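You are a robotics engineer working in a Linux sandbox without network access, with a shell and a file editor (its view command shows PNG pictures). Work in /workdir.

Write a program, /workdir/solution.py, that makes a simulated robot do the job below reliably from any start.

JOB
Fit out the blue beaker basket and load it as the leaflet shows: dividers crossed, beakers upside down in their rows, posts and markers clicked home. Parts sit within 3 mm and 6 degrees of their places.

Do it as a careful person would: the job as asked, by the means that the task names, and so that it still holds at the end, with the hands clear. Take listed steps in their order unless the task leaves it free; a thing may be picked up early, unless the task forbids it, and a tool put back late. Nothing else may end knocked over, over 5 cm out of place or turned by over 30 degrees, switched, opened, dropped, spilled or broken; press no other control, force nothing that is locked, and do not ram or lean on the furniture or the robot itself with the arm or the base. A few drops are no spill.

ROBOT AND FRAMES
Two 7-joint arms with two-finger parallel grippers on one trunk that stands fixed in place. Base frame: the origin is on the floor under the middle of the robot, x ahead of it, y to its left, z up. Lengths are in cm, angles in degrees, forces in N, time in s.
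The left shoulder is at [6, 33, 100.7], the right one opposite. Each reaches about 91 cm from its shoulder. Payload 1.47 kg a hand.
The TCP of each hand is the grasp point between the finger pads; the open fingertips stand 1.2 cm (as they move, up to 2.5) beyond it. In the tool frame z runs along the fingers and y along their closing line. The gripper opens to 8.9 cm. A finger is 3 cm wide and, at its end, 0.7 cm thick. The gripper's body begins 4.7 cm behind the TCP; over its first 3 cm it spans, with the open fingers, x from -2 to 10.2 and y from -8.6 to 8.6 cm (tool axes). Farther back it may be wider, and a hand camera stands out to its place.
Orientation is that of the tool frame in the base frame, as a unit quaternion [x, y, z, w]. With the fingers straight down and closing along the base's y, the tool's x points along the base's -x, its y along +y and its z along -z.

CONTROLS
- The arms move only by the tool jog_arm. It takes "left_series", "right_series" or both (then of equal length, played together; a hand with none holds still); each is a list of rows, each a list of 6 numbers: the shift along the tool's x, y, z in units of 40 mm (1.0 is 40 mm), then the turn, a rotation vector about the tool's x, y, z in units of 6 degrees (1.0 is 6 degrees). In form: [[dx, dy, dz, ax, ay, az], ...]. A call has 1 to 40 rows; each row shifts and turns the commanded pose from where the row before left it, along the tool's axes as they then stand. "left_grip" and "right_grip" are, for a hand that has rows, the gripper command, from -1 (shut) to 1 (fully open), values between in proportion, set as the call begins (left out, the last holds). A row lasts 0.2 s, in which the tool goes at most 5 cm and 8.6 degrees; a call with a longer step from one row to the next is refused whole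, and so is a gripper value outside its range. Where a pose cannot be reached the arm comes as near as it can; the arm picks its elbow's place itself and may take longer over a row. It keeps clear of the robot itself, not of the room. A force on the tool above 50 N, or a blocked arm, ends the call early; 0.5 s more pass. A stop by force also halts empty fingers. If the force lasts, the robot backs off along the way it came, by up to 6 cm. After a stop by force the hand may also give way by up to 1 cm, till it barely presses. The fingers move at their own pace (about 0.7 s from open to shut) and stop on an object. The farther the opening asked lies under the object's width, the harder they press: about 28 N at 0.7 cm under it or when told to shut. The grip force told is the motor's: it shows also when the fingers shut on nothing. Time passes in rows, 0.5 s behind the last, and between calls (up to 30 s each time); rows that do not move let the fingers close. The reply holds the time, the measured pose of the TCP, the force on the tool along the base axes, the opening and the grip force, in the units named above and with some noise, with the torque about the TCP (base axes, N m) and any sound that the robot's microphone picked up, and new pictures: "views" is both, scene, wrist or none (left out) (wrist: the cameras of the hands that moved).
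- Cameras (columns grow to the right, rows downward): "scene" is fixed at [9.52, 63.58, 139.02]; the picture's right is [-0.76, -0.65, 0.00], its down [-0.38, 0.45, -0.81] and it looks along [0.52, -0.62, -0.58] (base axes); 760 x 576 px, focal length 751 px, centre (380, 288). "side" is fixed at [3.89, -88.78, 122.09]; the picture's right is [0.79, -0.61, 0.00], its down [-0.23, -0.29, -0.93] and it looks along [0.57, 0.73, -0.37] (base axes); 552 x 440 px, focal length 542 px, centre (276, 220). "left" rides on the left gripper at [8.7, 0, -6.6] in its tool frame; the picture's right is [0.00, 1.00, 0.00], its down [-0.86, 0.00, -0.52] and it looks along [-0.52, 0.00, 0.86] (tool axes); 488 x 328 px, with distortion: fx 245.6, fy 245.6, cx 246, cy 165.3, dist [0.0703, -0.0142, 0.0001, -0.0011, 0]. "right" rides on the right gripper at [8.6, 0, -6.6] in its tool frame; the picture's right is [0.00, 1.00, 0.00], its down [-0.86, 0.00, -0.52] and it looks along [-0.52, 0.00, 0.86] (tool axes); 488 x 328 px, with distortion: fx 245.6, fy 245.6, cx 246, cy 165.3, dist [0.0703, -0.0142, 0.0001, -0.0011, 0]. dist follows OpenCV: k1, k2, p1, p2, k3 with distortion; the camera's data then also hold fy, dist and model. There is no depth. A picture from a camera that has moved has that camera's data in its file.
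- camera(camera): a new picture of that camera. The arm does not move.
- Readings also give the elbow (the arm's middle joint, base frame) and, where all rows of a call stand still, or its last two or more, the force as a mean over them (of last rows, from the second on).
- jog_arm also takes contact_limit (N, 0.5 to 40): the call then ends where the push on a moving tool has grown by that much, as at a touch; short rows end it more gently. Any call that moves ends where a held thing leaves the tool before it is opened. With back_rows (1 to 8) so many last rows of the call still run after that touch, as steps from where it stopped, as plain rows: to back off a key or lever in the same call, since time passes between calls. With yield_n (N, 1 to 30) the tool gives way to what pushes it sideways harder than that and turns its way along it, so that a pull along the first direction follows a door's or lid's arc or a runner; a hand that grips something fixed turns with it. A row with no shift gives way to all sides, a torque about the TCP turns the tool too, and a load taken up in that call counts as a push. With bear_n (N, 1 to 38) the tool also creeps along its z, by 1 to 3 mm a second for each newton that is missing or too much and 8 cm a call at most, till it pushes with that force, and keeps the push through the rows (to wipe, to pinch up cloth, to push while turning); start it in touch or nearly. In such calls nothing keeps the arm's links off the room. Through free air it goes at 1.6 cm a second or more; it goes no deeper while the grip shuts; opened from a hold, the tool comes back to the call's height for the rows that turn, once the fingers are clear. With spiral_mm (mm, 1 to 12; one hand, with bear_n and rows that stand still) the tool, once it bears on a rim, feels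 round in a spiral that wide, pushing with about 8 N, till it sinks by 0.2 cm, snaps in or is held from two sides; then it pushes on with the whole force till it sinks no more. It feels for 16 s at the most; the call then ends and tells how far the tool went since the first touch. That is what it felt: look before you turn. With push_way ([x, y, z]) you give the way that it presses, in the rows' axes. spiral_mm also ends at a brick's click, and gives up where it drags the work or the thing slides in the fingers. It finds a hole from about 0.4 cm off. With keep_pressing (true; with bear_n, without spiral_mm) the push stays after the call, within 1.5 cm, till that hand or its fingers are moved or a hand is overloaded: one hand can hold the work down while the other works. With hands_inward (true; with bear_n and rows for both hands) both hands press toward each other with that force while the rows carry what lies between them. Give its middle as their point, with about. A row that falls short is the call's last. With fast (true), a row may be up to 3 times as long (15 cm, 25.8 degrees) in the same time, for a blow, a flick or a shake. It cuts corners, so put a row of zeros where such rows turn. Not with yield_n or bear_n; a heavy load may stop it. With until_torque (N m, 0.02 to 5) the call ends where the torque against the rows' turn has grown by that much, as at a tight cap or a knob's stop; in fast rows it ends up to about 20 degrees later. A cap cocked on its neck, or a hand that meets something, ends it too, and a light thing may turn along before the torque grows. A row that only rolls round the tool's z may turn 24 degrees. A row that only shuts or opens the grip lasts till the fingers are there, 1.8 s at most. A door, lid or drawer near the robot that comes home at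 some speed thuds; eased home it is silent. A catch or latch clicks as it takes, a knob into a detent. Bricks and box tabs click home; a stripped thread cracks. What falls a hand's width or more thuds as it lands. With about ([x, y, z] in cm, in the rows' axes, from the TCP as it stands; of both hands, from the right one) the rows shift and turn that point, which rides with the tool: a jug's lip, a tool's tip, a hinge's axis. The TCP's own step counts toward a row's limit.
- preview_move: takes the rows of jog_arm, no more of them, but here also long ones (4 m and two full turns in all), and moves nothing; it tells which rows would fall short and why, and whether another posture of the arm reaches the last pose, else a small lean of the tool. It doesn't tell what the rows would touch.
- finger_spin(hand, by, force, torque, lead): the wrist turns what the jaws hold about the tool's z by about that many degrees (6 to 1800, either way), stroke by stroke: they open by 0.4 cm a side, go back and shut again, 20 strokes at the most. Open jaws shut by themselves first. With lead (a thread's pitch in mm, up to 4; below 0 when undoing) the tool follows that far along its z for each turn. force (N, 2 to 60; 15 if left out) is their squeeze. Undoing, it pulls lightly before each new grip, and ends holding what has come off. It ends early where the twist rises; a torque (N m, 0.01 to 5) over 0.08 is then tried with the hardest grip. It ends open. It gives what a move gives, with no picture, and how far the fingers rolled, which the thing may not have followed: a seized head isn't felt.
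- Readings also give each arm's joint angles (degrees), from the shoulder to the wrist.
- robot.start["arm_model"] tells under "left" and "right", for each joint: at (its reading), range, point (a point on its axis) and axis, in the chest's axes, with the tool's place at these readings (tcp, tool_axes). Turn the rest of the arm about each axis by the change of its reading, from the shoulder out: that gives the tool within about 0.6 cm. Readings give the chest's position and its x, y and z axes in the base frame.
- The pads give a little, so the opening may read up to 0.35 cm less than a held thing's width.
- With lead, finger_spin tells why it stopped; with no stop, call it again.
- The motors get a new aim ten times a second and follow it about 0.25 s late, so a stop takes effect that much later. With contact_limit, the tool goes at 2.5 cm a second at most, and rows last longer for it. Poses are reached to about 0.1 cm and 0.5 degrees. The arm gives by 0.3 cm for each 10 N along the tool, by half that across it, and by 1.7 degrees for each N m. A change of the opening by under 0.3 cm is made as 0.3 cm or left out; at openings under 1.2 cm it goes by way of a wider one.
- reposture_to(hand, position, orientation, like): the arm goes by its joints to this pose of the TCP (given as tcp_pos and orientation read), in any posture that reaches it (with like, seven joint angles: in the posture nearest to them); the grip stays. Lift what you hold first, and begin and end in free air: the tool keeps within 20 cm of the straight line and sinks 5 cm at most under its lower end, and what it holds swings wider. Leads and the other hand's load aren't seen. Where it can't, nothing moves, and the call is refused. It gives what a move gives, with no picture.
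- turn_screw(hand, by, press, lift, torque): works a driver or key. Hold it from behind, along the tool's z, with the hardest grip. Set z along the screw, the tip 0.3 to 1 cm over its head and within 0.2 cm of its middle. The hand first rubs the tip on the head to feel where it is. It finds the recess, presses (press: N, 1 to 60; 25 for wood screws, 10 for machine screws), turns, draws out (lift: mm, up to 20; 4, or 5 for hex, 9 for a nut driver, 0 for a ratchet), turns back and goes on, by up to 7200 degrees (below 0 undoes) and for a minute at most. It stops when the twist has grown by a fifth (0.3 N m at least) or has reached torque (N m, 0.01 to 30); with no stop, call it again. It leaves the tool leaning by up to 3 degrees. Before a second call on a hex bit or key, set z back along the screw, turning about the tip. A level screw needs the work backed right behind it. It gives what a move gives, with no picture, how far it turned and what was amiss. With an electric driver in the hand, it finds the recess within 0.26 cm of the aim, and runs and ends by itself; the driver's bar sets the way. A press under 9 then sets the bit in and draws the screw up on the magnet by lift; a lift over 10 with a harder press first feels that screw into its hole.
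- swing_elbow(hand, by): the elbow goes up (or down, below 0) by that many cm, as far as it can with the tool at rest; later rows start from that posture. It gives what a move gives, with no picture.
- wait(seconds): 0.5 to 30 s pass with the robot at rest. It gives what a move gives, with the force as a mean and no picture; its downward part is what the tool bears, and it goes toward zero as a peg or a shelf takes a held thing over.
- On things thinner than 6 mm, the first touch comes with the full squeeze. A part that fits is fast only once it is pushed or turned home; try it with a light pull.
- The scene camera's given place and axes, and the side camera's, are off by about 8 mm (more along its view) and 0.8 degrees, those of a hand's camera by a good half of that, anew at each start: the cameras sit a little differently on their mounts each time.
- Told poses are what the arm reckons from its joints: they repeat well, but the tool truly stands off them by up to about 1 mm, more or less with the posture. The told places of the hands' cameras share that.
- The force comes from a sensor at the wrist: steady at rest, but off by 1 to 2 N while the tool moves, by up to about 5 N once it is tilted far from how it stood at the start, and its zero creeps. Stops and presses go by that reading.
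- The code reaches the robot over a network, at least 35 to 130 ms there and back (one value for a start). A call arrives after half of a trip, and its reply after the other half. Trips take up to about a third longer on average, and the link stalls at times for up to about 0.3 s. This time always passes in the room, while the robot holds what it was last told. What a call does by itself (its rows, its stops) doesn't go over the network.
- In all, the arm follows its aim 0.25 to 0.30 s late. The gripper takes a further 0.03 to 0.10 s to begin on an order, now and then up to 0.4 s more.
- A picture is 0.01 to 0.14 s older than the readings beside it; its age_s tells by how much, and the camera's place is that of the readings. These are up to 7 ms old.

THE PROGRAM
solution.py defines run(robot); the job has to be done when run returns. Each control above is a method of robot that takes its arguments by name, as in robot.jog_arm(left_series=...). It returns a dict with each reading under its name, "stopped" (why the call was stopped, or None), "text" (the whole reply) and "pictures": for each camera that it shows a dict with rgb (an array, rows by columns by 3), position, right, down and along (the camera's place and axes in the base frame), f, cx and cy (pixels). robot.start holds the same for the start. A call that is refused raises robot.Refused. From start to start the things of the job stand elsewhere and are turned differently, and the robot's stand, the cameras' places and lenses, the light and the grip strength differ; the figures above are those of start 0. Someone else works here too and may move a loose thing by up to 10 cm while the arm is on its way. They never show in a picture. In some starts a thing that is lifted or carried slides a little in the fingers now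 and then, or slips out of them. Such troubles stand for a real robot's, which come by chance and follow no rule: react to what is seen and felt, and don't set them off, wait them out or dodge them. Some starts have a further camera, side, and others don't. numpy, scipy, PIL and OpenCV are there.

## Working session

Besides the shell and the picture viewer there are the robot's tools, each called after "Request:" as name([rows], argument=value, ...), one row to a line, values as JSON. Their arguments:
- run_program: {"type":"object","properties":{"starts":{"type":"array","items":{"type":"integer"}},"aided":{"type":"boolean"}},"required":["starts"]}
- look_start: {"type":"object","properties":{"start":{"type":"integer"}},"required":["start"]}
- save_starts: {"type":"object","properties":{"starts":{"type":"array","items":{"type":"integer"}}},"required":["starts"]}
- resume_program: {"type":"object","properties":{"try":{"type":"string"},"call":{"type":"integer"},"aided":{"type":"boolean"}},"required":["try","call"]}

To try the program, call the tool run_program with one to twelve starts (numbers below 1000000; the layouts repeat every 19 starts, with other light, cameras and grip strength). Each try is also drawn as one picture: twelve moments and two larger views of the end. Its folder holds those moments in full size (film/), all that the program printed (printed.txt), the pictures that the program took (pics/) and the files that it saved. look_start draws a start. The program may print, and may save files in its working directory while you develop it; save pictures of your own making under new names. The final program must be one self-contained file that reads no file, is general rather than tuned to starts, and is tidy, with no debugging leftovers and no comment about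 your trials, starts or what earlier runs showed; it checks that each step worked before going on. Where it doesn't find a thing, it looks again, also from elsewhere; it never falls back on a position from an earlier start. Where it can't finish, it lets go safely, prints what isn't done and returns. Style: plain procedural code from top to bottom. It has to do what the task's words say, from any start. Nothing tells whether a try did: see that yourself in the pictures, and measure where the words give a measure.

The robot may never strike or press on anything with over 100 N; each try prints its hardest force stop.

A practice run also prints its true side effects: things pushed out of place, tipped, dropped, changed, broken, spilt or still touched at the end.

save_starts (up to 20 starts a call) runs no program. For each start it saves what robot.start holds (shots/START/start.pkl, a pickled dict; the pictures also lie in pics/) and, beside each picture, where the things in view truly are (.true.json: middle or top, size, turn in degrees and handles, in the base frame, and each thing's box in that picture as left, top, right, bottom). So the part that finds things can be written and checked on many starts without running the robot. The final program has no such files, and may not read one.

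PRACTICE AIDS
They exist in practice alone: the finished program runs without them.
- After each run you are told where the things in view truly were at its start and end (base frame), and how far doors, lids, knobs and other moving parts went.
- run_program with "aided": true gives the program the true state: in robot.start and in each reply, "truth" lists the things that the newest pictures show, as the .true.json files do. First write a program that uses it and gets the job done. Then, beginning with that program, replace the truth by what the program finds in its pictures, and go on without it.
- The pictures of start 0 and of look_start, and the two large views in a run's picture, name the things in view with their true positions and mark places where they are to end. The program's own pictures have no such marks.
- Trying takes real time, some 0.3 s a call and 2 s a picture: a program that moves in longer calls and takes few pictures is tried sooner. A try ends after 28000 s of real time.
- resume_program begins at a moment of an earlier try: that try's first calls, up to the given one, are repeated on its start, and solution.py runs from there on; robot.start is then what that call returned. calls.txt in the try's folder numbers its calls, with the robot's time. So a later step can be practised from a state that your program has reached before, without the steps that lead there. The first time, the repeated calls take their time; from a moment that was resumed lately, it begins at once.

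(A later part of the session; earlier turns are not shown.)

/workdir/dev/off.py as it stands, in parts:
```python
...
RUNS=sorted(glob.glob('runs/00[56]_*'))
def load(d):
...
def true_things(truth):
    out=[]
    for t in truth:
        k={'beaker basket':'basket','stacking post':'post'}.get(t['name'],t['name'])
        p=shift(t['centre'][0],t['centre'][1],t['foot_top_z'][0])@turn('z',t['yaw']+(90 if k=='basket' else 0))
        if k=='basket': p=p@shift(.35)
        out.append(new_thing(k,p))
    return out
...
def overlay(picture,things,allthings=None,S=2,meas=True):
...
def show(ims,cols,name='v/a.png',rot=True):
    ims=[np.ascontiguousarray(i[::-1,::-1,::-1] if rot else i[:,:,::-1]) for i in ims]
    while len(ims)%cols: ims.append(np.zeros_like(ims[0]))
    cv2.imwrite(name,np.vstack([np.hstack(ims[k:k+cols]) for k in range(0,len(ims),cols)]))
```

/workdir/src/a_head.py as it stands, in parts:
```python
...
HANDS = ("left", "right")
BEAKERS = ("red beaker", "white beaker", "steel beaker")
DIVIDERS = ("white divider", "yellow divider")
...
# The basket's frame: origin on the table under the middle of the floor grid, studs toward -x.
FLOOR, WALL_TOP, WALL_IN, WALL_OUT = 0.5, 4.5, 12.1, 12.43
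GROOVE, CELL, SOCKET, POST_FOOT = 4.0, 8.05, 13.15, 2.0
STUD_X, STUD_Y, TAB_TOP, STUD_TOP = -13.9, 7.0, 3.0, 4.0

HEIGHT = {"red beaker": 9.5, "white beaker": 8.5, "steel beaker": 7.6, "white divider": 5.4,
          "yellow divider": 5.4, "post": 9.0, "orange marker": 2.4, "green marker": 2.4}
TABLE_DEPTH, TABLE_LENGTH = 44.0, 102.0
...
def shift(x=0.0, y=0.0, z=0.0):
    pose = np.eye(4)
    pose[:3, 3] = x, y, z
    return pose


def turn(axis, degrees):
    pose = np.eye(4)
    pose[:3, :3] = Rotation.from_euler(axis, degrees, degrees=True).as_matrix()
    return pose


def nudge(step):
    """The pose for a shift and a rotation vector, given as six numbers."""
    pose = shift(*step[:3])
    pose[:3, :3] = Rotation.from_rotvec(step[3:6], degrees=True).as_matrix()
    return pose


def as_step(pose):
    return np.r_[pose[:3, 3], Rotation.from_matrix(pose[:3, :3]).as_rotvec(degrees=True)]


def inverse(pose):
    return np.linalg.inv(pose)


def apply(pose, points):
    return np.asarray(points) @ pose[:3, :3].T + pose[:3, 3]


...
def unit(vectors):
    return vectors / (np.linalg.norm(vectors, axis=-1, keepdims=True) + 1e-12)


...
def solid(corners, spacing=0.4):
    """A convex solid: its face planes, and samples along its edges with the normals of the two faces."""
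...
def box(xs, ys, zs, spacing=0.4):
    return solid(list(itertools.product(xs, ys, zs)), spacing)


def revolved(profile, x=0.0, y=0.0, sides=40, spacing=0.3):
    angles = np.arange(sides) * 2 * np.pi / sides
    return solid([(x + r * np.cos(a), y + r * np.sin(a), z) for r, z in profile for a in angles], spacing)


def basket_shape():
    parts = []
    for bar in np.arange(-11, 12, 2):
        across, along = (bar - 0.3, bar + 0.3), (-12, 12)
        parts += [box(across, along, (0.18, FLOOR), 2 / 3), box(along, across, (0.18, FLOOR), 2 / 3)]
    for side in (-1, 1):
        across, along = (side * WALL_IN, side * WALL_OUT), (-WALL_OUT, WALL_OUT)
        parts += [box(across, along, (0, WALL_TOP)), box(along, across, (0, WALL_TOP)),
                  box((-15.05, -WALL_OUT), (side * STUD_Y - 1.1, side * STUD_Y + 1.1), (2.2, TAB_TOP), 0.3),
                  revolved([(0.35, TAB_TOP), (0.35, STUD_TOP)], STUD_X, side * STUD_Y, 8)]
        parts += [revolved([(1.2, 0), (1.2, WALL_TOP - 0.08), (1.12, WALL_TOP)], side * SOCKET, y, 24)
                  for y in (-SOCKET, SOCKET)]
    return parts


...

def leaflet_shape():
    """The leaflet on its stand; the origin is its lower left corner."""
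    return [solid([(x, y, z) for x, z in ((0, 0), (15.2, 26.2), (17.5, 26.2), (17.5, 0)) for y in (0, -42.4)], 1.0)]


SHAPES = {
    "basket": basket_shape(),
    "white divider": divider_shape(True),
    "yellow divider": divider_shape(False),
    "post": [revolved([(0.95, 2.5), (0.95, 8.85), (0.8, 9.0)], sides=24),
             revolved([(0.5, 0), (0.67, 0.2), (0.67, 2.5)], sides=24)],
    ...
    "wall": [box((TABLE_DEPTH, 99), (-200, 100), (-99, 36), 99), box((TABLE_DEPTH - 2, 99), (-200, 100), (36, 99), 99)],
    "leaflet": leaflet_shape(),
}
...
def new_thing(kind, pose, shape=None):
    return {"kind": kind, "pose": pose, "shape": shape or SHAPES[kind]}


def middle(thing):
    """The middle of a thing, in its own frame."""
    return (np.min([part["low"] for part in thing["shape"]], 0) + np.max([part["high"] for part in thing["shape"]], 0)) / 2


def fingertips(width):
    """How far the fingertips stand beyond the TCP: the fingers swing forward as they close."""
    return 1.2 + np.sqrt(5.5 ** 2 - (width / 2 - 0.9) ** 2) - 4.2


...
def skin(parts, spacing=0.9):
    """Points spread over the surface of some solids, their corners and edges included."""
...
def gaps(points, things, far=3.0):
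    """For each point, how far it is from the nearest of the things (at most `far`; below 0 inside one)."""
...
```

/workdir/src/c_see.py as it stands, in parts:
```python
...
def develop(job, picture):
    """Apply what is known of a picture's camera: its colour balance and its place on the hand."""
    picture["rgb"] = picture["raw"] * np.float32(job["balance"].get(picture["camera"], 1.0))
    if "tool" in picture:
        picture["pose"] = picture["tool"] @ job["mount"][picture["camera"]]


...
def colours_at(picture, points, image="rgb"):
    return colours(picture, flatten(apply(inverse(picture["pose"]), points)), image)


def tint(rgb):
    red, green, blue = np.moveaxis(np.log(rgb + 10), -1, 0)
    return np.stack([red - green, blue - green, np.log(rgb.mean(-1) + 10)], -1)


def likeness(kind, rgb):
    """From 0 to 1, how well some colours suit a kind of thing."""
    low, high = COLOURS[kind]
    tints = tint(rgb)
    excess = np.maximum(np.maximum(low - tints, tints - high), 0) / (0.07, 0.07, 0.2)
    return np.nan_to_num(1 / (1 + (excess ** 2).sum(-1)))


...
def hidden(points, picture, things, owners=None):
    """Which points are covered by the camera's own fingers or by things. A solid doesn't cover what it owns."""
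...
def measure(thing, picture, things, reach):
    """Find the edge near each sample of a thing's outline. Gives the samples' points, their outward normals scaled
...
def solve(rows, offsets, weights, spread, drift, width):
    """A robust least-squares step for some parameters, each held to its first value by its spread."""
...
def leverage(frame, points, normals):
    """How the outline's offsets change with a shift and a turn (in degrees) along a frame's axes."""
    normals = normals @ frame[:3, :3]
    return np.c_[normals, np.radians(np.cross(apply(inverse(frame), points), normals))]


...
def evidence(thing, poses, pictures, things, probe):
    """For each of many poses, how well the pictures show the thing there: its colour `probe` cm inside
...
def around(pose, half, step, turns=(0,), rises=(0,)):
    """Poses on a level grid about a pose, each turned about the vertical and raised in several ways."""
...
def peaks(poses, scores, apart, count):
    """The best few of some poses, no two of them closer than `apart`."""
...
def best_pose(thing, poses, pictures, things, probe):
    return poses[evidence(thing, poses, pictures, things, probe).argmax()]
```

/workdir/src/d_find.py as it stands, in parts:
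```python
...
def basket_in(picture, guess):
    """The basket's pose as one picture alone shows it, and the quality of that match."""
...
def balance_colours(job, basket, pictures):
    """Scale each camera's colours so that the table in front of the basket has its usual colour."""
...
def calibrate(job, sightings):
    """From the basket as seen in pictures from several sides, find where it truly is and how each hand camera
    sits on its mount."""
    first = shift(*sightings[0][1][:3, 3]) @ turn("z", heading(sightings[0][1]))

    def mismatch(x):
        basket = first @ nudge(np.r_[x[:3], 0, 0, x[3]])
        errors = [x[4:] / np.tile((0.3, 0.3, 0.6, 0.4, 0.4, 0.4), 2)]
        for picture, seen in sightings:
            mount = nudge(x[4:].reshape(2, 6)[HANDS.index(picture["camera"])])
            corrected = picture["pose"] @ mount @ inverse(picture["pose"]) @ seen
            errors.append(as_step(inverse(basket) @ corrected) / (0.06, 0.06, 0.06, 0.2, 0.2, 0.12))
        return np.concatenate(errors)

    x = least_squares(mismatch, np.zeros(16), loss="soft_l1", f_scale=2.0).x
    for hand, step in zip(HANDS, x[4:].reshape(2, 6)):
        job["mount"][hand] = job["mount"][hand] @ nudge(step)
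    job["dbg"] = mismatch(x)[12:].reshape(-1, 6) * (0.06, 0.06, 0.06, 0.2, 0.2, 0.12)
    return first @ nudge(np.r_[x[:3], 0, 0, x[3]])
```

View /workdir/v/a.png

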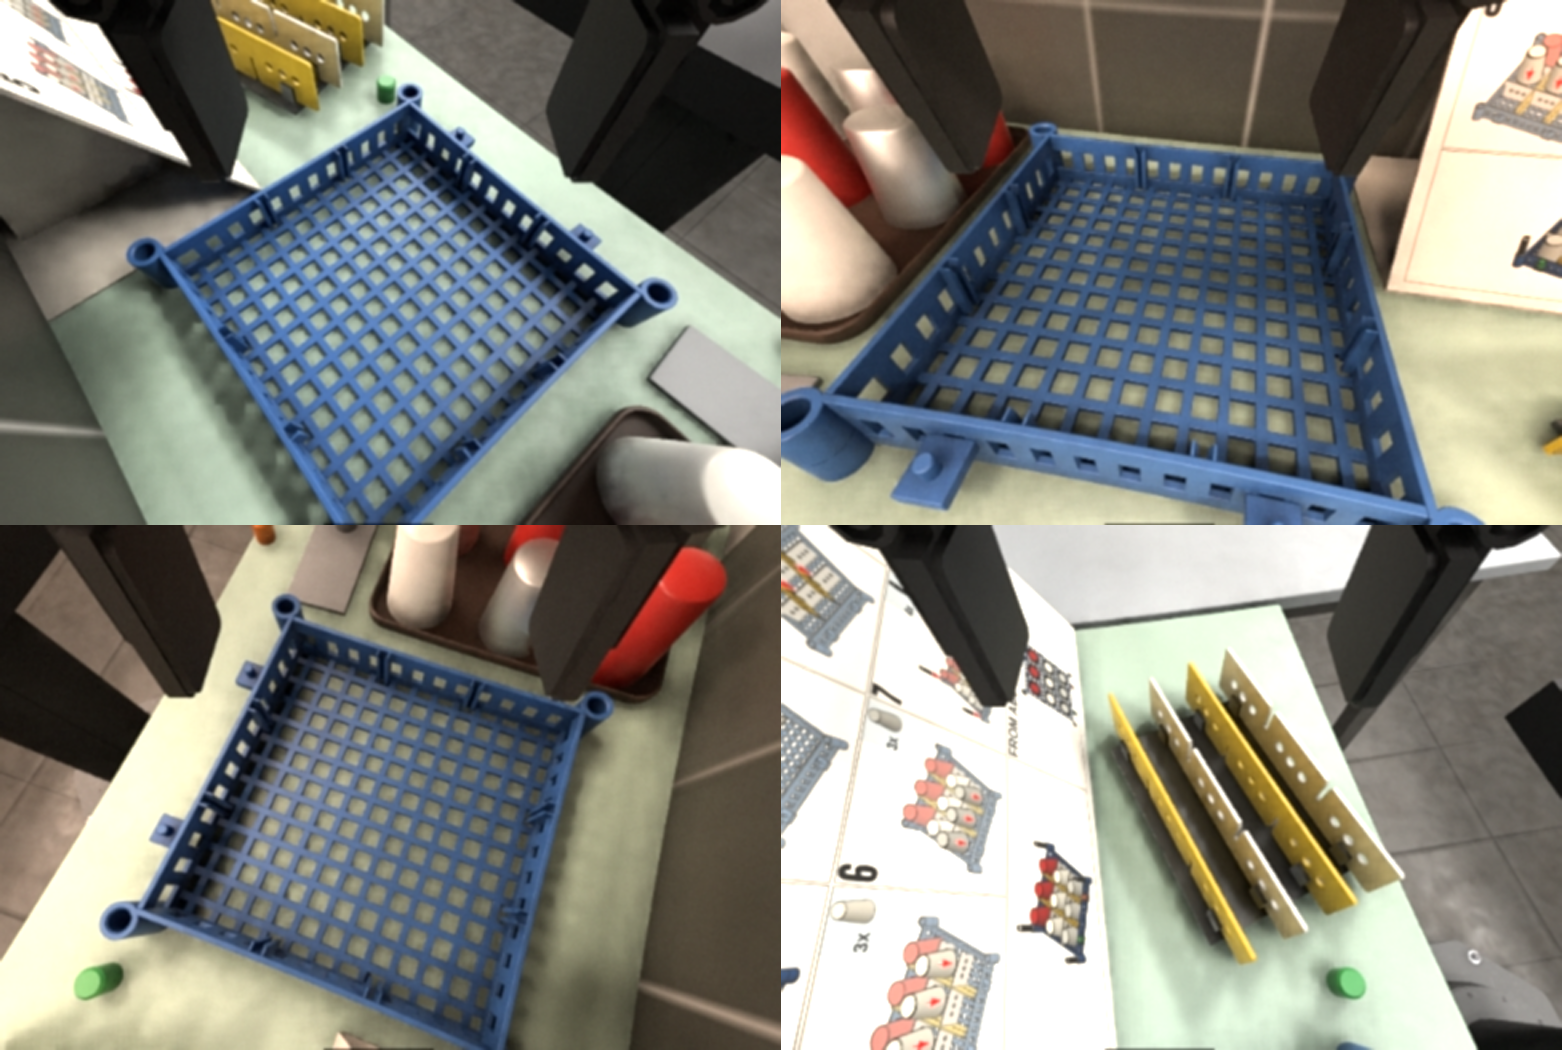

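```bash
cd /workdir && cat >> src/d_find.py <<'EOF'


def find_scenery(basket, pictures):
    """The table, the wall behind it and the leaflet, each looked for where it belongs beside the basket."""
    level = shift(*basket["pose"][:3, 3])
    table = new_thing("table", level @ shift(-22, 44, 0))
    table["pose"] = best_pose(table, around(table["pose"], 10, 1.0, (-4, 0, 4)), [{**p, "own": []} for p in pictures], [], 0.9)
    marks = [fit(table, pictures, [basket], (2, 2, 0, 0, 0, 2), (8, 5, 3, 2))]
    page = new_thing("leaflet", table["pose"] @ shift(25, -59.5, 0), LEAFLET_PAGE)
    page["pose"] = best_pose(page, around(page["pose"], 8, 1.0, (-6, -3, 0, 3, 6)), pictures, [], 0.9)
    marks += [fit(page, pictures, [basket], (2, 2, 0, 0, 0, 2), (8, 5, 3, 2))]
    print(np.round(marks, 2), end=' ')
    return [table, new_thing("wall", table["pose"]), new_thing("leaflet", page["pose"])]


def on_table(job, step, turns):
    """Upright poses all over the table."""
    table = next(thing for thing in job["things"] if thing["kind"] == "table")
    centre = table["pose"] @ shift(TABLE_DEPTH / 2, -TABLE_LENGTH / 2, 0.4)
    poses = around(centre, TABLE_LENGTH / 2, step, turns)
    return poses[np.abs(apply(inverse(centre), poses[:, :3, 3])[:, 0]) < TABLE_DEPTH / 2]


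def search(job, kind, pictures, count):
    """Look all over the table for things of a kind that stand upright and aren't known yet, and add the best
    of them, up to `count`, to the known things."""
    step, turning = (0.8, 5.0) if kind in DIVIDERS else (1.0, 0.0) if kind in BEAKERS else (0.5, 0.0)
    model = new_thing(kind, None)
    poses = on_table(job, step, (0,))
    high = poses[:, :3, 3] + (0, 0, 0.8 * HEIGHT[kind])
    suits = np.array([likeness(kind, colours_at(picture, high)) for picture in pictures])
    poses = poses[(suits.max(0) > 0.7) & (gaps(high, job["things"]) > 0.5)]
    if turning:
        poses = (poses[:, None] @ [turn("z", angle) for angle in np.arange(0, 180, turning)]).reshape(-1, 4, 4)
        for reach in (-10, 10):
            high = (poses @ (reach, 0, 0.8 * HEIGHT[kind], 1))[:, :3]
            poses = poses[np.max([likeness(kind, colours_at(picture, high)) for picture in pictures], 0) > 0.7]
    scores = evidence(model, poses, pictures, job["things"], 0.75 * step)
    tries = []
    for pose in peaks(poses, scores, 2.0, 2 * count + 4):
        near = around(pose, step, step / 3, np.unique((-0.4 * turning, 0, 0.4 * turning)))
        thing = new_thing(kind, best_pose(model, near, pictures, job["things"], 0.3))
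        match = fit(thing, pictures, job["things"], (1, 1, 0.3, 0, 0, turning))
        tries.append((match, body_likeness(thing, pictures, job["things"]), thing))
    found = []
    for match, body, thing in sorted(tries, key=lambda t: -t[0] * t[1]):
        free = gaps(apply(thing["pose"], skin(thing["shape"])), [t for t in job["things"] if t["kind"] not in SCENERY]).min() > -0.3
        job.setdefault("dbg2", []).append((kind, match, body, free, thing["pose"]))
        if len(found) < count and free and match * body > 0.3:
            found.append(thing)
            job["things"].append(thing)
    return found


def body_likeness(thing, pictures, things):
    """How much of a thing's visible surface has its colour."""
    triangles = np.concatenate([part["triangles"] for part in thing["shape"]])
    chance = np.random.default_rng(0)
    area = np.linalg.norm(np.cross(triangles[:, 1] - triangles[:, 0], triangles[:, 2] - triangles[:, 0]), axis=1)
    points = np.einsum("nk,nkj->nj", chance.dirichlet((1, 1, 1), 200), triangles[chance.choice(len(area), 200, p=area / area.sum())])
    points = apply(thing["pose"], middle(thing) + 0.85 * (points - middle(thing)))
    others = [other for other in things if other is not thing]
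    seen = np.concatenate([colours_at(picture, points[~hidden(points, picture, others)]) for picture in pictures])
    seen = seen[np.isfinite(seen[:, 0])]
    thing["dbg"] = tint(seen)
    return float(likeness(thing["kind"], seen).sum() / (len(seen) + 5))
EOF
python - <<'EOF'
s=open('/workdir/src/a_head.py').read()
a=s.index('def leaflet_shape'); b=s.index('SHAPES = {')
s=s[:a]+'''def prism(section, ys, spacing):
    return solid([(x, y, z) for x, z in section for y in ys], spacing)


# The table's origin is its front left corner, the leaflet's the lower left corner of its page.
LEAFLET_PAGE = [prism(((0, 0), (15.2, 26.2), (15.3, 26.2), (0.1, 0)), (0, -42.4), 1.0)]
'''+s[b:]
s=s.replace('"leaflet": leaflet_shape(),','"leaflet": [prism(((0, 0), (15.2, 26.2), (17.5, 26.2), (17.5, 0)), (0, -42.4), 1.0)],')
open('/workdir/src/a_head.py','w').write(s)
EOF
cat > dev/t3.py <<'EOF'
exec(open('dev/off.py').read())
COUNT={'red beaker':3,'white beaker':3,'steel beaker':3,'post':4,'yellow divider':2,'white divider':2,'orange marker':1,'green marker':1}
def prep(d):
    job,pics,truth=load(d); T=true_things(truth); g=T[0]['pose']
    f='dev/cal2_%s.pkl'%d[9:]
    if not os.path.exists(f):
        cal=[pics[i] for i in (0,1,2,5,6,7)]
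        balance_colours(job,g,cal)
        for p in pics: develop(job,p)
        S=[(p,)+basket_in(p,g) for p in cal]
        b=calibrate(job,[(p,s) for p,s,q in S if q>.65]); pickle.dump((job['mount'],job['balance'],b),open(f,'wb'))
    job['mount'],job['balance'],b=pickle.load(open(f,'rb'))
    for p in pics: develop(job,p)
    job['things']=[new_thing('basket',b)]
    return job,pics,T
if __name__=='__main__':
  for d in (RUNS if len(sys.argv)<2 else [RUNS[int(a)] for a in sys.argv[1:]]):
    job,pics,T=prep(d); B=job['things'][0]; t=time.time()
    print(d[9:],end=' ')
    sc=find_scenery(B,pics); job['things']+=sc
    print(*[as_step(inverse(shift(*B['pose'][:3,3]))@s['pose'])[[0,1,5]] for s in (sc[0],sc[2])],as_step(inverse(sc[0]['pose'])@sc[2]['pose'])[[0,1,5]],'%.1fs'%(time.time()-t))
    for k,n in COUNT.items():
        t=time.time(); job['dbg2']=[]; F=search(job,k,pics,n)
        errs=[]
        for f in F:
            c=[x for x in T if x['kind']==k]
            e=min([f['pose'][:3,3]-x['pose'][:3,3] for x in c],key=np.linalg.norm) if c else f['pose'][:3,3]-B['pose'][:3,3]
            errs.append(np.round(e,1))
        print('  ',k[:9],'%.1fs'%(time.time()-t),*errs,'|',' '.join('%.2f/%.2f'%(m,b) for _,m,b,fr,_ in [x for x in job['dbg2'] if x[3]][:n+1]))
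    pickle.dump([(t['kind'],t['pose'],t.get('dbg')) for t in job['things']],open('dev/things_%s.pkl'%d[9:],'wb'))
EOF
python dev/t3.py 0 4 9
```

```text
start11 [0.46 0.55] [-21.87  51.77  -0.03] [  3.03 -15.68   0.12] [ 24.95 -67.44   0.15] 0.5s
   red beake 1.2s [-0.1  0.  -0.1] [-0.1  0.  -0.1] [ 0.   0.1 -0.1] | 0.85/0.98 0.85/0.98 0.80/0.96 0.80/0.96
   white bea 1.3s [ 0.  -0.1 -0.1] [ 0.  -0.1 -0.1] [-0.1  0.1 -0.2] | 0.79/0.95 0.79/0.95 0.76/0.96 0.76/0.96
   steel bea 1.5s [ 0.   0.  -0.1] [ 0.   0.  -0.1] [ 0.   0.  -0.2] | 0.85/0.99 0.85/0.99 0.77/0.95 0.66/0.94
   post 2.1s [-0.  -8.3 -0.7] [-0.1  0.1 -0.4] [-0.1 -4.1 -0.4] [-0.1  0.2 -0.4] | 0.78/0.99 0.72/0.99 0.71/0.99 0.61/0.99 0.39/0.99
   yellow di 0.7s [ 0.   0.  -0.2] [ 0.4  2.3 -0.1] | 0.78/0.83 0.58/0.84 0.63/0.75
   white div 6.9s [ 0.1  0.  -0.1] [-0.6 -4.3 -0. ] | 0.86/0.97 0.68/0.96 0.78/0.82
   orange ma 0.2s [-19.1  40.7  -0.3] | 0.76/0.77
   green mar 0.4s [-10.3  24.7   0. ] | 0.61/0.86
start12 [0.49 0.62] [-21.89  51.35  -0.03] [  2.97 -15.76  -0.3 ] [ 24.89 -67.1   -0.28] 0.5s
   red beake 1.3s [ 0.  -0.   0.2] [ 0.  -0.   0.2] [ 0.  -0.   0.2] | 0.83/0.97 0.83/0.97 0.83/0.97 0.83/0.96
   white bea 1.3s [0.1 0.  0.3] [ 0.  -0.   0.2] [ 0.  -0.   0.2] | 0.73/0.89 0.70/0.91 0.70/0.91 0.50/0.75
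   steel bea 1.5s [ 0.1 -0.   0.3] [ 0.1 -0.   0.3] [0.1 0.  0.3] | 0.85/0.99 0.85/0.99 0.73/0.95 0.64/0.95
   post 2.1s [ 0.7 -8.4  0.1] [ 0.1  0.  -0. ] [ 0.4 -4.2  0.1] [0.2 0.1 0.2] | 0.78/0.98 0.75/0.99 0.75/0.99 0.62/0.95 0.38/0.89
   yellow di 0.9s [0.  0.  0.2] [0.  0.  0.2] | 0.75/0.79 0.74/0.79 0.55/0.70
   white div 6.7s [10.5 -0.6 -0.1] [10.5 -3.8 -0.1] | 0.56/0.95 0.55/0.96 0.54/0.97
   orange ma 0.3s [-20.6  22.9  -0. ] | 0.73/0.68 0.09/0.12
   green mar 0.5s [-14.2 -17.8   0. ] | 0.77/0.80 0.20/0.21
start6 [0.53 0.71] [-23.04  43.06  -0.11] [  1.67 -16.62  -0.02] [ 24.82 -59.63   0.09] 0.5s
   red beake 1.3s [-0.  -0.1  1.1] [-0.  -0.1  1.1] [-0.  -0.1  1.1] | 0.78/0.94 0.78/0.94 0.77/0.94 0.77/0.94
   white bea 1.3s [-0.1 -0.1  1.1] [-0.1 -0.1  1.1] [0.  0.  0.9] | 0.66/0.88 0.66/0.88 0.65/0.89 0.65/0.88
   steel bea 1.5s [0.  0.  0.9] [0.  0.  0.9] [ 0.  -0.   1.1] | 0.70/0.98 0.70/0.98 0.72/0.92 0.65/0.95
   post 2.0s [-0.2 -4.2  0.5] [ 0.1 -0.1  0.6] [-0.5 -8.3  0.4] [ 0.  -0.2  0.3] | 0.69/0.99 0.65/0.99 0.65/0.99 0.53/0.97 0.39/0.95
   yellow di 1.1s [-0.1  0.   0.5] [-0.1 -0.1  0.5] | 0.77/0.83 0.72/0.86 0.67/0.83
   white div 7.1s [-0.1  0.   0.5] [-0.1  0.   0.5] | 0.77/0.84 0.78/0.78 0.72/0.83
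   orange ma 0.3s [-16.8  20.7   0.7] | 0.87/0.86
   green mar 0.3s [-17.6   7.5   0.2] | 0.62/0.72 0.08/0.19
```

```bash
cd /workdir && cat > dev/t4.py <<'EOF'
exec(open('dev/t3.py').read().split("if __name__")[0])
for d in RUNS:
    job,pics,T=prep(d); B=job['things'][0]
    print(d[9:],pics[0]['focal'],pics[0]['centre'],pics[5]['focal'],pics[5]['centre'],pics[0]['dist'],pics[5]['dist'])
    for h,idx in (('right',(0,1,2)),('left',(5,6,7))):
        # per picture pose free, shared intrinsics
        obs=[]
        for i in idx:
            p=pics[i]; b=new_thing('basket',B['pose']); fit(b,[p],[],(1,1,1,1,1,1),(3,2,2))
            P,N,off,g=measure(b,p,[],2); k=(g>.4)&(abs(off)<1.2); P,N,off=P[k],N[k],off[k]
            sc=np.linalg.norm(N,axis=1)[:,None]; uv=px(p,P+N/sc**2*off[:,None]); n=px(p,P+N/sc**2*(off[:,None]+1))-uv
            # true image normal
            nn=unit((N@p['pose'][:3,:3])[:,:2])
            obs.append((p,P,uv,nn))
        def res(x,free):
            r=[]
            for j,(p,P,uv,nn) in enumerate(obs):
                q={**p,'pose':p['pose']@nudge(x[5+6*j:11+6*j]),'focal':p['focal']*(1+x[0]/100),'centre':p['centre']+x[1:3],'dist':np.array(p['dist'])+[x[3]/100,0,0,0,0]}
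                r.append(((px(q,P)-uv)*nn).sum(1)+x[4])
            return np.r_[np.concatenate(r),x[:4]*(0.01 if free else 1000)]
        out=[]
        for free in (0,1):
            s=least_squares(res,np.zeros(23),args=(free,),loss='soft_l1',f_scale=.3); out.append(np.median(abs(s.fun)))
        print('   ',h,'f%%,cx,cy,k1*100,bias',s.x[:5],'med %.3f -> %.3f'%tuple(out))
EOF
python dev/t4.py
```

```text
start11 [245.6 245.6] [246.  165.3] [245.6 245.6] [246.  165.3] [ 0.07 -0.01  0.   -0.    0.  ] [ 0.07 -0.01  0.   -0.    0.  ]
    right f%%,cx,cy,k1*100,bias [-0.87 -0.51 -2.25 -0.19  0.1 ] med 0.282 -> 0.265
    left f%%,cx,cy,k1*100,bias [-0.95 -0.54 -3.05 -0.23  0.14] med 0.251 -> 0.230
start18 [245.6 245.6] [246.  165.3] [245.6 245.6] [246.  165.3] [ 0.07 -0.01  0.   -0.    0.  ] [ 0.07 -0.01  0.   -0.    0.  ]
    right f%%,cx,cy,k1*100,bias [-1.14 -0.22 -2.42 -0.45  0.18] med 0.265 -> 0.250
    left f%%,cx,cy,k1*100,bias [-0.78 -0.15 -2.43 -0.07  0.12] med 0.266 -> 0.257
start1 [245.6 245.6] [246.  165.3] [245.6 245.6] [246.  165.3] [ 0.07 -0.01  0.   -0.    0.  ] [ 0.07 -0.01  0.   -0.    0.  ]
    right f%%,cx,cy,k1*100,bias [-0.75 -0.49 -1.17 -0.28  0.11] med 0.265 -> 0.261
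    left f%%,cx,cy,k1*100,bias [-0.92 -0.46 -2.52  0.13  0.17] med 0.260 -> 0.234
start10 [245.6 245.6] [246.  165.3] [245.6 245.6] [246.  165.3] [ 0.07 -0.01  0.   -0.    0.  ] [ 0.07 -0.01  0.   -0.    0.  ]
    right f%%,cx,cy,k1*100,bias [-1.27 -0.19 -3.05 -0.22  0.14] med 0.255 -> 0.229
    left f%%,cx,cy,k1*100,bias [-0.84 -0.4  -2.23 -0.25  0.15] med 0.265 -> 0.247
start12 [245.6 245.6] [246.  165.3] [245.6 245.6] [246.  165.3] [ 0.07 -0.01  0.   -0.    0.  ] [ 0.07 -0.01  0.   -0.    0.  ]
    right f%%,cx,cy,k1*100,bias [-0.94 -0.16 -1.72 -0.22  0.12] med 0.251 -> 0.248
    left f%%,cx,cy,k1*100,bias [-0.76 -0.45 -2.67 -0.06  0.14] med 0.236 -> 0.217
start13 [245.6 245.6] [246.  165.3] [245.6 245.6] [246.  165.3] [ 0.07 -0.01  0.   -0.    0.  ] [ 0.07 -0.01  0.   -0.    0.  ]
    right f%%,cx,cy,k1*100,bias [-0.9  -0.2  -1.7  -0.07  0.16] med 0.253 -> 0.240
    left f%%,cx,cy,k1*100,bias [-0.79 -0.47 -2.17 -0.33  0.16] med 0.246 -> 0.233
start16 [245.6 245.6] [246.  165.3] [245.6 245.6] [246.  165.3] [ 0.07 -0.01  0.   -0.    0.  ] [ 0.07 -0.01  0.   -0.    0.  ]
    right f%%,cx,cy,k1*100,bias [-1.03 -0.29 -2.01 -0.21  0.14] med 0.272 -> 0.256
    left f%%,cx,cy,k1*100,bias [-0.39 -0.13 -1.19 -0.4   0.11] med 0.262 -> 0.263
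start17 [245.6 245.6] [246.  165.3] [245.6 245.6] [246.  165.3] [ 0.07 -0.01  0.   -0.    0.  ] [ 0.07 -0.01  0.   -0.    0.  ]
    right f%%,cx,cy,k1*100,bias [-0.98 -0.52 -1.9  -0.21  0.06] med 0.287 -> 0.283
    left f%%,cx,cy,k1*100,bias [-1.23 -0.71 -3.16 -0.35  0.16] med 0.264 -> 0.229
start5 [245.6 245.6] [246.  165.3] [245.6 245.6] [246.  165.3] [ 0.07 -0.01  0.   -0.    0.  ] [ 0.07 -0.01  0.   -0.    0.  ]
    right f%%,cx,cy,k1*100,bias [-1.04 -0.31 -1.91 -0.24  0.12] med 0.268 -> 0.260
    left f%%,cx,cy,k1*100,bias [-1.05 -0.36 -2.83 -0.53  0.17] med 0.245 -> 0.221
start6 [245.6 245.6] [246.  165.3] [245.6 245.6] [246.  165.3] [ 0.07 -0.01  0.   -0.    0.  ] [ 0.07 -0.01  0.   -0.    0.  ]
    right f%%,cx,cy,k1*100,bias [-0.71 -0.22 -2.53  1.11  0.11] med 0.346 -> 0.319
    left f%%,cx,cy,k1*100,bias [-0.59 -0.55 -2.08  0.12  0.15] med 0.264 -> 0.257
```

```bash
cd /workdir && cat > dev/t5.py <<'EOF'
exec(open('dev/t3.py').read().split("if __name__")[0])
import collections
def face_class(pi,P,n):
    if pi<24: g='bar'
    else: g=['wall','wall','tab','stud','sock','sock'][(pi-24)%6]
    if n[2]>.9: return g+' top'
    if n[2]<-.9: return g+' bot'
    if g=='wall': return 'wall '+('out' if n[:2]@P[:2]>0 else 'in')
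    if g=='tab': return 'tab '+('front' if n[0]<-.9 else 'side')
    return g+' side'
shape=SHAPES['basket']; E=np.concatenate([p['edges'] for p in shape]); own=np.concatenate([[i]*len(p['edges']) for i,p in enumerate(shape)])
from scipy.spatial import cKDTree
tree=cKDTree(E[:,0]); names={}; data=[]
for d in RUNS:
    job,pics,T=prep(d); B=job['things'][0]
    for i in (0,1,2,5,6,7):
        p=pics[i]; pose,q=basket_in(p,B['pose']); 
        if q<.7: continue
        b=new_thing('basket',pose); P,N,off,g=measure(b,p,T[1:],2); k=(g>.4)&(abs(off)<1.5); P,N,off=P[k],N[k],off[k]
        L=apply(inverse(pose),P); j=tree.query(L)[1]; Nl=N@pose[:3,:3]
        A=np.zeros((len(P),30))
        for r,(jj,nl) in enumerate(zip(j,Nl)):
            c=np.linalg.lstsq(E[jj,2:4].T,nl,rcond=None)[0]
            for cc,n in zip(c,E[jj,2:4]): A[r,names.setdefault(face_class(own[jj],E[jj,0],n),len(names))]+=cc
            g_=face_class(own[jj],E[jj,0],E[jj,2])
            if g_.startswith('sock'): A[r,26]=nl[:2]@np.sign(E[jj,0,:2])
            if g_.startswith('stud'): A[r,27]=nl[0]
            if g_.startswith(('stud','tab')): A[r,28]=nl[1]*np.sign(E[jj,0,1])
        A[:,29]=1
        data.append((leverage(pose,P,N),A,off))
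x=np.zeros(30); W=[np.ones(len(o)) for _,_,o in data]
for it in range(6):
    H=np.eye(30)*1e-2; H[names['bar top'],names['bar top']]=1e9; g=np.zeros(30); keep=[]
    for (J,A,o),w in zip(data,W):
        K=np.linalg.solve((J.T*w)@J,(J.T*w)); A2=A-J@(K@A); o2=o-J@(K@o); H+=(A2.T*w)@A2; g+=(A2.T*w)@o2; keep.append((A2,o2))
    x=np.linalg.solve(H,g); R=[o2-A2@x for A2,o2 in keep]; W=[1/(1+(r/.4)**2) for r in R]
print('median',np.median(abs(np.concatenate(R))))
np.set_printoptions(precision=3)
for n,i in sorted(names.items()): print(n,round(x[i],3),sum((abs(A[:,i])>1).sum() for _,A,_ in data))
print('socket out, stud x, tab y, bias',x[26:])
EOF
python dev/t5.py; python - <<'EOF'
exec(open('/workdir/dev/t3.py').read().split("if __name__")[0].replace("dev/off.py","/workdir/dev/off.py"))
job,pics,T=prep('runs/006_start6'); j0=load('runs/006_start6')[0]
print(as_step(inverse(T[0]['pose'])@job['things'][0]['pose']),[as_step(inverse(j0['mount'][h])@job['mount'][h]) for h in HANDS])
for i in (0,1,2,5,6,7):
    p,q=basket_in(pics[i],T[0]['pose']); print(as_step(inverse(T[0]['pose'])@p),q)
EOF
```

```text
median 0.18964651733714488
bar bot 0.098 22812
bar side -0.001 66326
bar top -0.0 26977
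sock bot -0.131 434
sock side 0.0 4854
sock top 0.222 167
stud side 0.01 673
stud top 0.072 227
tab bot -0.145 504
tab front -0.087 608
tab side -0.017 1369
tab top 0.022 872
wall bot -0.099 5540
wall in -0.028 6961
wall out 0.055 12043
wall top 0.023 11567
socket out, stud x, tab y, bias [-0.006 -0.054 -0.001  0.06 ]
[-0.04  0.05  0.66  0.    0.   -0.21] [array([-0.18,  0.13, -0.13, -0.04, -0.14,  0.22]), array([ 0.1 , -0.24,  0.46,  0.46,  0.09, -0.02])]
[-0.09 -0.01  0.82 -0.04 -0.1  -0.2 ] 0.9072721263853006
[-0.37  0.12  0.63 -0.14  0.02 -0.26] 0.8999568922277446
[-0.03 -2.07 -1.06  2.83  1.15  1.25] 0.3574947458918297
[ 0.04  0.01  0.66  0.07  0.08 -0.2 ] 0.8867662790746692
[-0.21  0.01  0.67  0.06  0.21 -0.15] 0.8615323925373092
[-0.11  0.06  0.67 -0.03  0.04 -0.22] 0.8146847493038325
```

```bash
cd /workdir && python - <<'EOF'
s=open('src/a_head.py').read()
s=s.replace("FLOOR, WALL_TOP, WALL_IN, WALL_OUT = 0.5, 4.5, 12.1, 12.43","FLOOR, WALL_TOP, WALL_IN, WALL_OUT = 0.5, 4.52, 12.13, 12.49")
s=s.replace("STUD_X, STUD_Y, TAB_TOP, STUD_TOP = -13.9, 7.0, 3.0, 4.0","STUD_X, STUD_Y, TAB_TOP, STUD_TOP = -13.95, 7.0, 3.0, 4.07")
s=s.replace("(0.18, FLOOR)","(0.08, FLOOR)").replace("(0, WALL_TOP)), box(along, across, (0, WALL_TOP))","(0.1, WALL_TOP)), box(along, across, (0.1, WALL_TOP))")
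s=s.replace("box((-15.05, -WALL_OUT), (side * STUD_Y - 1.1, side * STUD_Y + 1.1), (2.2, TAB_TOP), 0.3)","box((-14.97, -WALL_OUT), (side * STUD_Y - 1.1, side * STUD_Y + 1.1), (2.35, TAB_TOP), 0.3)")
s=s.replace("revolved([(1.2, 0), (1.2, WALL_TOP - 0.08), (1.12, WALL_TOP)],","revolved([(1.2, 0.1), (1.2, WALL_TOP)],")
open('src/a_head.py','w').write(s)
s=open('src/d_find.py').read()
s=s.replace("errors = [x[4:] / np.tile((0.3, 0.3, 0.6, 0.4, 0.4, 0.4), 2)]","errors = [x[4:] / np.tile((0.3, 0.3, 0.6, 0.4, 0.4, 0.4), 2), [(basket[2, 3] - 74) * job.get('zprior', 0)]]")
s=s.replace("mismatch(x)[12:]","mismatch(x)[13:]")
open('src/d_find.py','w').write(s)
EOF
cat > dev/t6.py <<'EOF'
exec(open('dev/off.py').read())
for d in RUNS:
    job,pics,truth=load(d); T=true_things(truth); g=T[0]['pose']; job['zprior']=50
    cal=[pics[i] for i in (0,1,2,5,6,7)]
    balance_colours(job,g,cal)
    for p in pics: develop(job,p)
    m0=dict(job['mount']); S=[]
    for p in cal:
        r=[basket_in(p,g@shift(*o)) for o in ((0,0,0),(.25,.25,.3))]; S.append((p,)+max(r,key=lambda a:a[1]))
    b=calibrate(job,[(p,s) for p,s,q in S if q>.65]); pickle.dump((job['mount'],job['balance'],b),open('dev/cal2_%s.pkl'%d[9:],'wb'))
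    print(d[9:],as_step(inverse(g)@b)[[0,1,2,5]],*[as_step(inverse(m0[h])@job['mount'][h]) for h in HANDS],np.array([q for _,s,q in S]),np.sqrt((job['dbg']**2).mean(0)))
EOF
python dev/t6.py
cat > dev/t7.py <<'EOF'
exec(open('dev/t3.py').read().split("if __name__")[0])
job,pics,T=prep('runs/006_start12')
ims=[]
for i in (2,7):
    p=pics[i]; q={**p,'rgb':255*(p['rgb']/255)**.6}
    ims.append(overlay(q,p['own'],S=3)[500:])
show(ims,1)
EOF
python dev/t7.py
```

```text
start11 [-0.04  0.03 -0.    0.13] [-0.34  0.2  -0.33 -0.41 -0.25  0.18] [ 0.    0.21  0.07 -0.37  0.04  0.18] [0.92 0.61 0.84 0.94 0.92 0.89] [0.03 0.03 0.02 0.11 0.1  0.03]
start18 [ 0.02 -0.02 -0.   -0.34] [0.01 0.45 0.17 0.13 0.01 0.25] [-0.3  -0.03 -0.27  0.2  -0.51 -0.47] [0.94 0.93 0.86 0.9  0.91 0.81] [0.02 0.02 0.03 0.09 0.05 0.04]
start1 [ 0.01  0.02 -0.    0.03] [-0.02 -0.04  1.15 -0.54 -0.   -0.04] [-0.06  0.6  -0.21 -0.41 -0.64 -0.2 ] [0.89 0.53 0.79 0.95 0.93 0.88] [0.05 0.04 0.02 0.15 0.13 0.04]
start10 [-0.12  0.15 -0.   -0.05] [ 0.32  0.05 -0.16  0.06  0.34 -0.17] [-0.04 -0.13 -0.16  0.12 -0.09 -0.04] [0.94 0.93 0.88 0.94 0.94 0.91] [0.05 0.03 0.04 0.06 0.06 0.05]
start12 [ 0.01  0.07  0.   -0.1 ] [-0.15  0.07  0.06  0.17 -0.6  -0.28] [ 0.44  0.07 -0.29 -0.06 -0.17 -0.09] [0.92 0.91 0.81 0.92 0.92 0.89] [0.04 0.04 0.04 0.06 0.06 0.06]
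start13 [-0.07  0.02 -0.   -0.16] [-0.06  0.24 -1.17  0.05 -0.34 -0.15] [-0.1  -0.21  0.39 -0.32 -0.15 -0.25] [0.93 0.92 0.85 0.92 0.92 0.89] [0.02 0.03 0.02 0.06 0.07 0.03]
start16 [-0.06  0.01 -0.    0.03] [ 0.25 -0.29 -1.09 -0.06 -0.38  0.39] [-0.18 -0.12 -0.36 -0.12  0.08 -0.27] [0.92 0.92 0.82 0.9  0.9  0.82] [0.02 0.02 0.02 0.05 0.08 0.05]
start17 [-0.05 -0.04  0.   -0.19] [-0.39 -0.07 -0.57 -0.35 -0.1  -0.18] [ 0.27  0.87  0.14 -0.07  0.28  0.33] [0.93 0.37 0.8  0.92 0.92 0.92] [0.03 0.07 0.05 0.05 0.05 0.04]
start5 [-0.01  0.02 -0.   -0.29] [ 0.   -0.02 -0.44  0.37  0.48 -0.05] [-0.29  0.32  0.5   0.28 -0.32  0.16] [0.92 0.39 0.82 0.93 0.92 0.86] [0.02 0.02 0.02 0.1  0.03 0.02]
start6 [-0.03  0.04  0.01 -0.09] [-0.18 -0.17  0.38  0.02 -0.17  0.12] [ 0.1  -0.44  1.01  0.59  0.15 -0.14] [0.92 0.75 0.84 0.89 0.91 0.83] [0.78 0.03 0.06 0.06 0.04 0.03]
```

View /workdir/v/a.png

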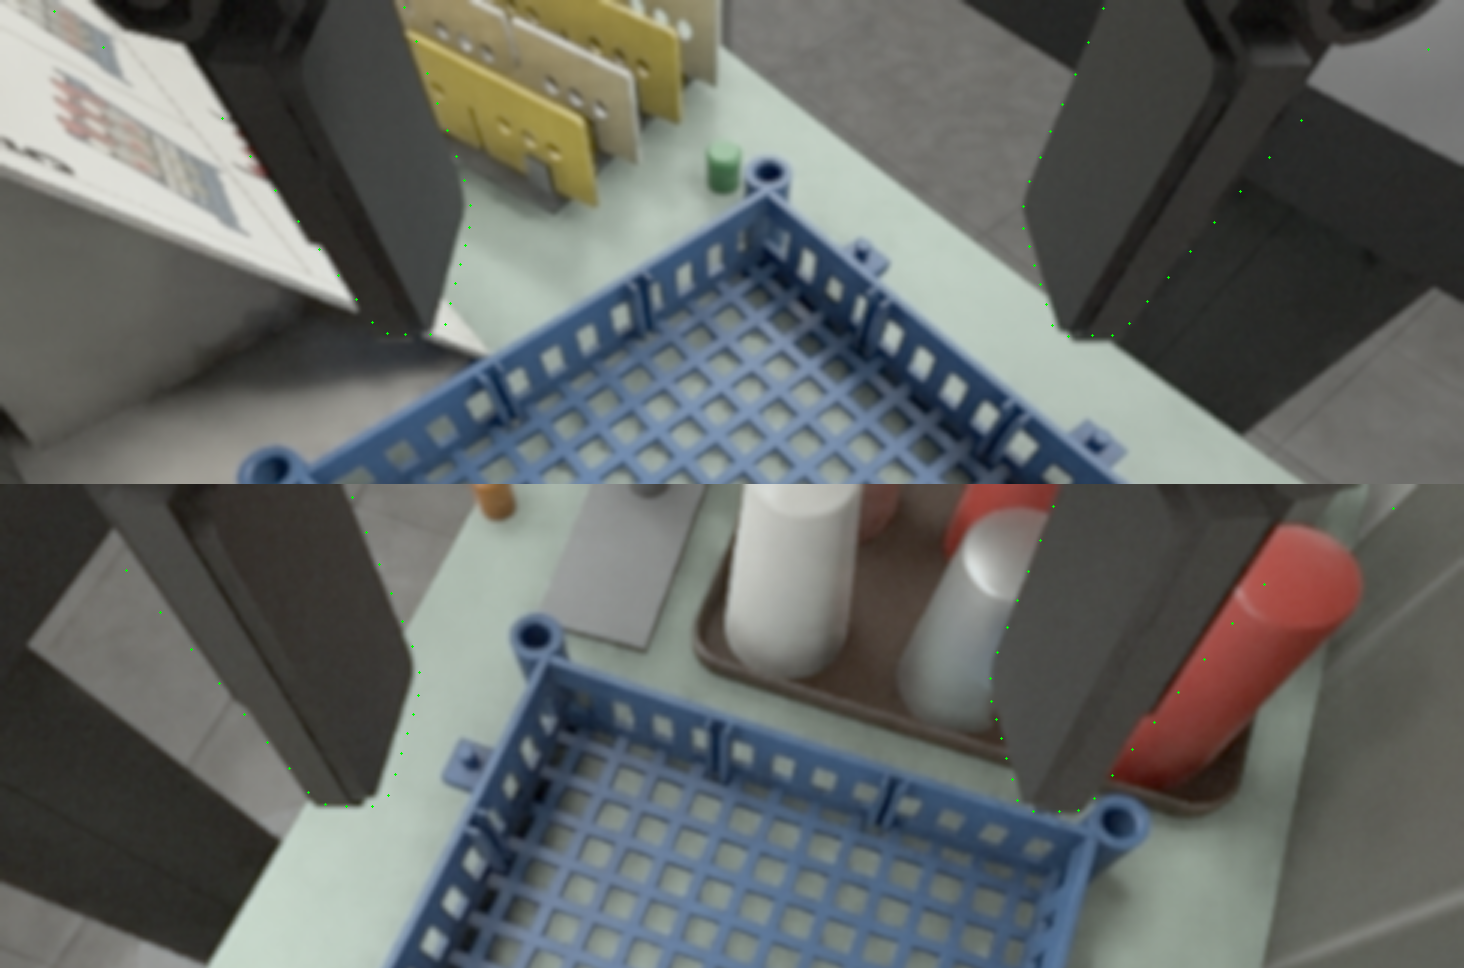

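```bash
cd /workdir && cat > dev/t8.py <<'EOF'
exec(open('dev/t3.py').read().split("if __name__")[0])
COLOURS['fingers']=((-0.15,-0.15,2.3),(0.15,0.15,4.1))
def tips(width,g):
    tip,pad=fingertips(width)+g[0],width/2+g[1]
    out=[]
    for side in (-1,1):
        out+= [box((-1.5,1.5),(side*pad,side*(pad+g[2])),(tip-g[4],tip),.15), box((-1.5,1.5),(side*pad,side*(pad+g[3])),(tip-3.0,tip-g[4]),.15)]
    return out
sets=[]
for d in RUNS:
    job,pics,T=prep(d)
    for h in HANDS:
        sets.append((d[9:],h,[{**p,'pose':job['mount'][h],'own':[]} for p in pics if p['camera']==h]))
def score(g,verbose=False):
    sh=tips(8.88,g); tot=[];D=[]
    for n,h,ps in sets[:10] if not verbose else sets:
        f=new_thing('fingers0',np.eye(4),sh); COLOURS['fingers0']=COLOURS['fingers']
        q=fit(f,ps[:4],[],(1,1,1,.01,.01,.01),(8,5,3,2),frame=np.eye(4))
        P,N,o,w=map(np.concatenate,zip(*[measure(f,p,[],2) for p in ps[:4]]))
        tot.append((w*np.minimum(o**2,1)).sum()/w.sum()); D.append(f['pose'][:3,3])
        if verbose: print(n,h,f['pose'][:3,3],'%.2f %.3f'%(q,tot[-1]))
    if verbose: print(np.median(D,0),np.std(D,0)); show([overlay({**p,'rgb':255*(p['rgb']/255)**.6},[f],S=3)[500:] for p in ps[1:3]],1)
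    return np.mean(tot)
g=np.array([0,0,.6,.75,1.6])
for it in range(2):
  for i,st in ((2,.04),(3,.04),(4,.2)):
    c=[g+np.eye(5)[i]*st*k/(it+1) for k in (-2,-1,0,1,2)]; s=[score(x) for x in c]; g=c[np.argmin(s)]; print(g,np.round(s,3))
score(g,True)
EOF
time python dev/t8.py
```

```text
[0.   0.   0.52 0.75 1.6 ] [0.27 0.28 0.35 0.37 0.27]
[0.   0.   0.52 0.79 1.6 ] [0.36 0.31 0.27 0.23 0.25]
[0.   0.   0.52 0.79 2.  ] [0.26 0.25 0.23 0.22 0.22]
[0.   0.   0.52 0.79 2.  ] [0.22 0.22 0.22 0.23 0.23]
[0.   0.   0.52 0.79 2.  ] [0.27 0.24 0.22 0.22 0.24]
[0.   0.   0.52 0.79 2.2 ] [0.22 0.22 0.22 0.22 0.22]
start11 left [ 0.09 -0.01 -0.23] 0.54 0.192
start11 right [ 0.14  0.07 -0.27] 0.60 0.186
start18 left [ 0.08  0.02 -0.27] 0.53 0.221
start18 right [ 0.08  0.03 -0.26] 0.56 0.259
start1 left [ 0.03  0.02 -0.23] 0.58 0.157
start1 right [ 0.13  0.13 -0.28] 0.57 0.283
start10 left [ 0.11  0.08 -0.24] 0.60 0.227
start10 right [ 0.08  0.05 -0.13] 0.55 0.239
start12 left [ 0.04  0.04 -0.19] 0.53 0.198
start12 right [ 0.09  0.05 -0.19] 0.56 0.194
start13 left [ 0.07  0.02 -0.22] 0.52 0.288
start13 right [ 0.09  0.03 -0.27] 0.56 0.244
start16 left [ 0.08  0.02 -0.26] 0.48 0.300
start16 right [ 0.1   0.03 -0.25] 0.59 0.249
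start17 left [ 0.07  0.06 -0.07] 0.58 0.206
start17 right [ 0.01  0.09 -0.25] 0.60 0.222
start5 left [ 0.12  0.05 -0.22] 0.54 0.262
start5 right [ 0.07  0.08 -0.21] 0.54 0.302
start6 left [ 0.04  0.02 -0.25] 0.54 0.220
start6 right [ 0.18  0.02 -0.23] 0.60 0.225
[ 0.08  0.04 -0.24] [0.04 0.03 0.05]
real	0m12.305s
user	0m12.091s
sys	0m0.368s
```

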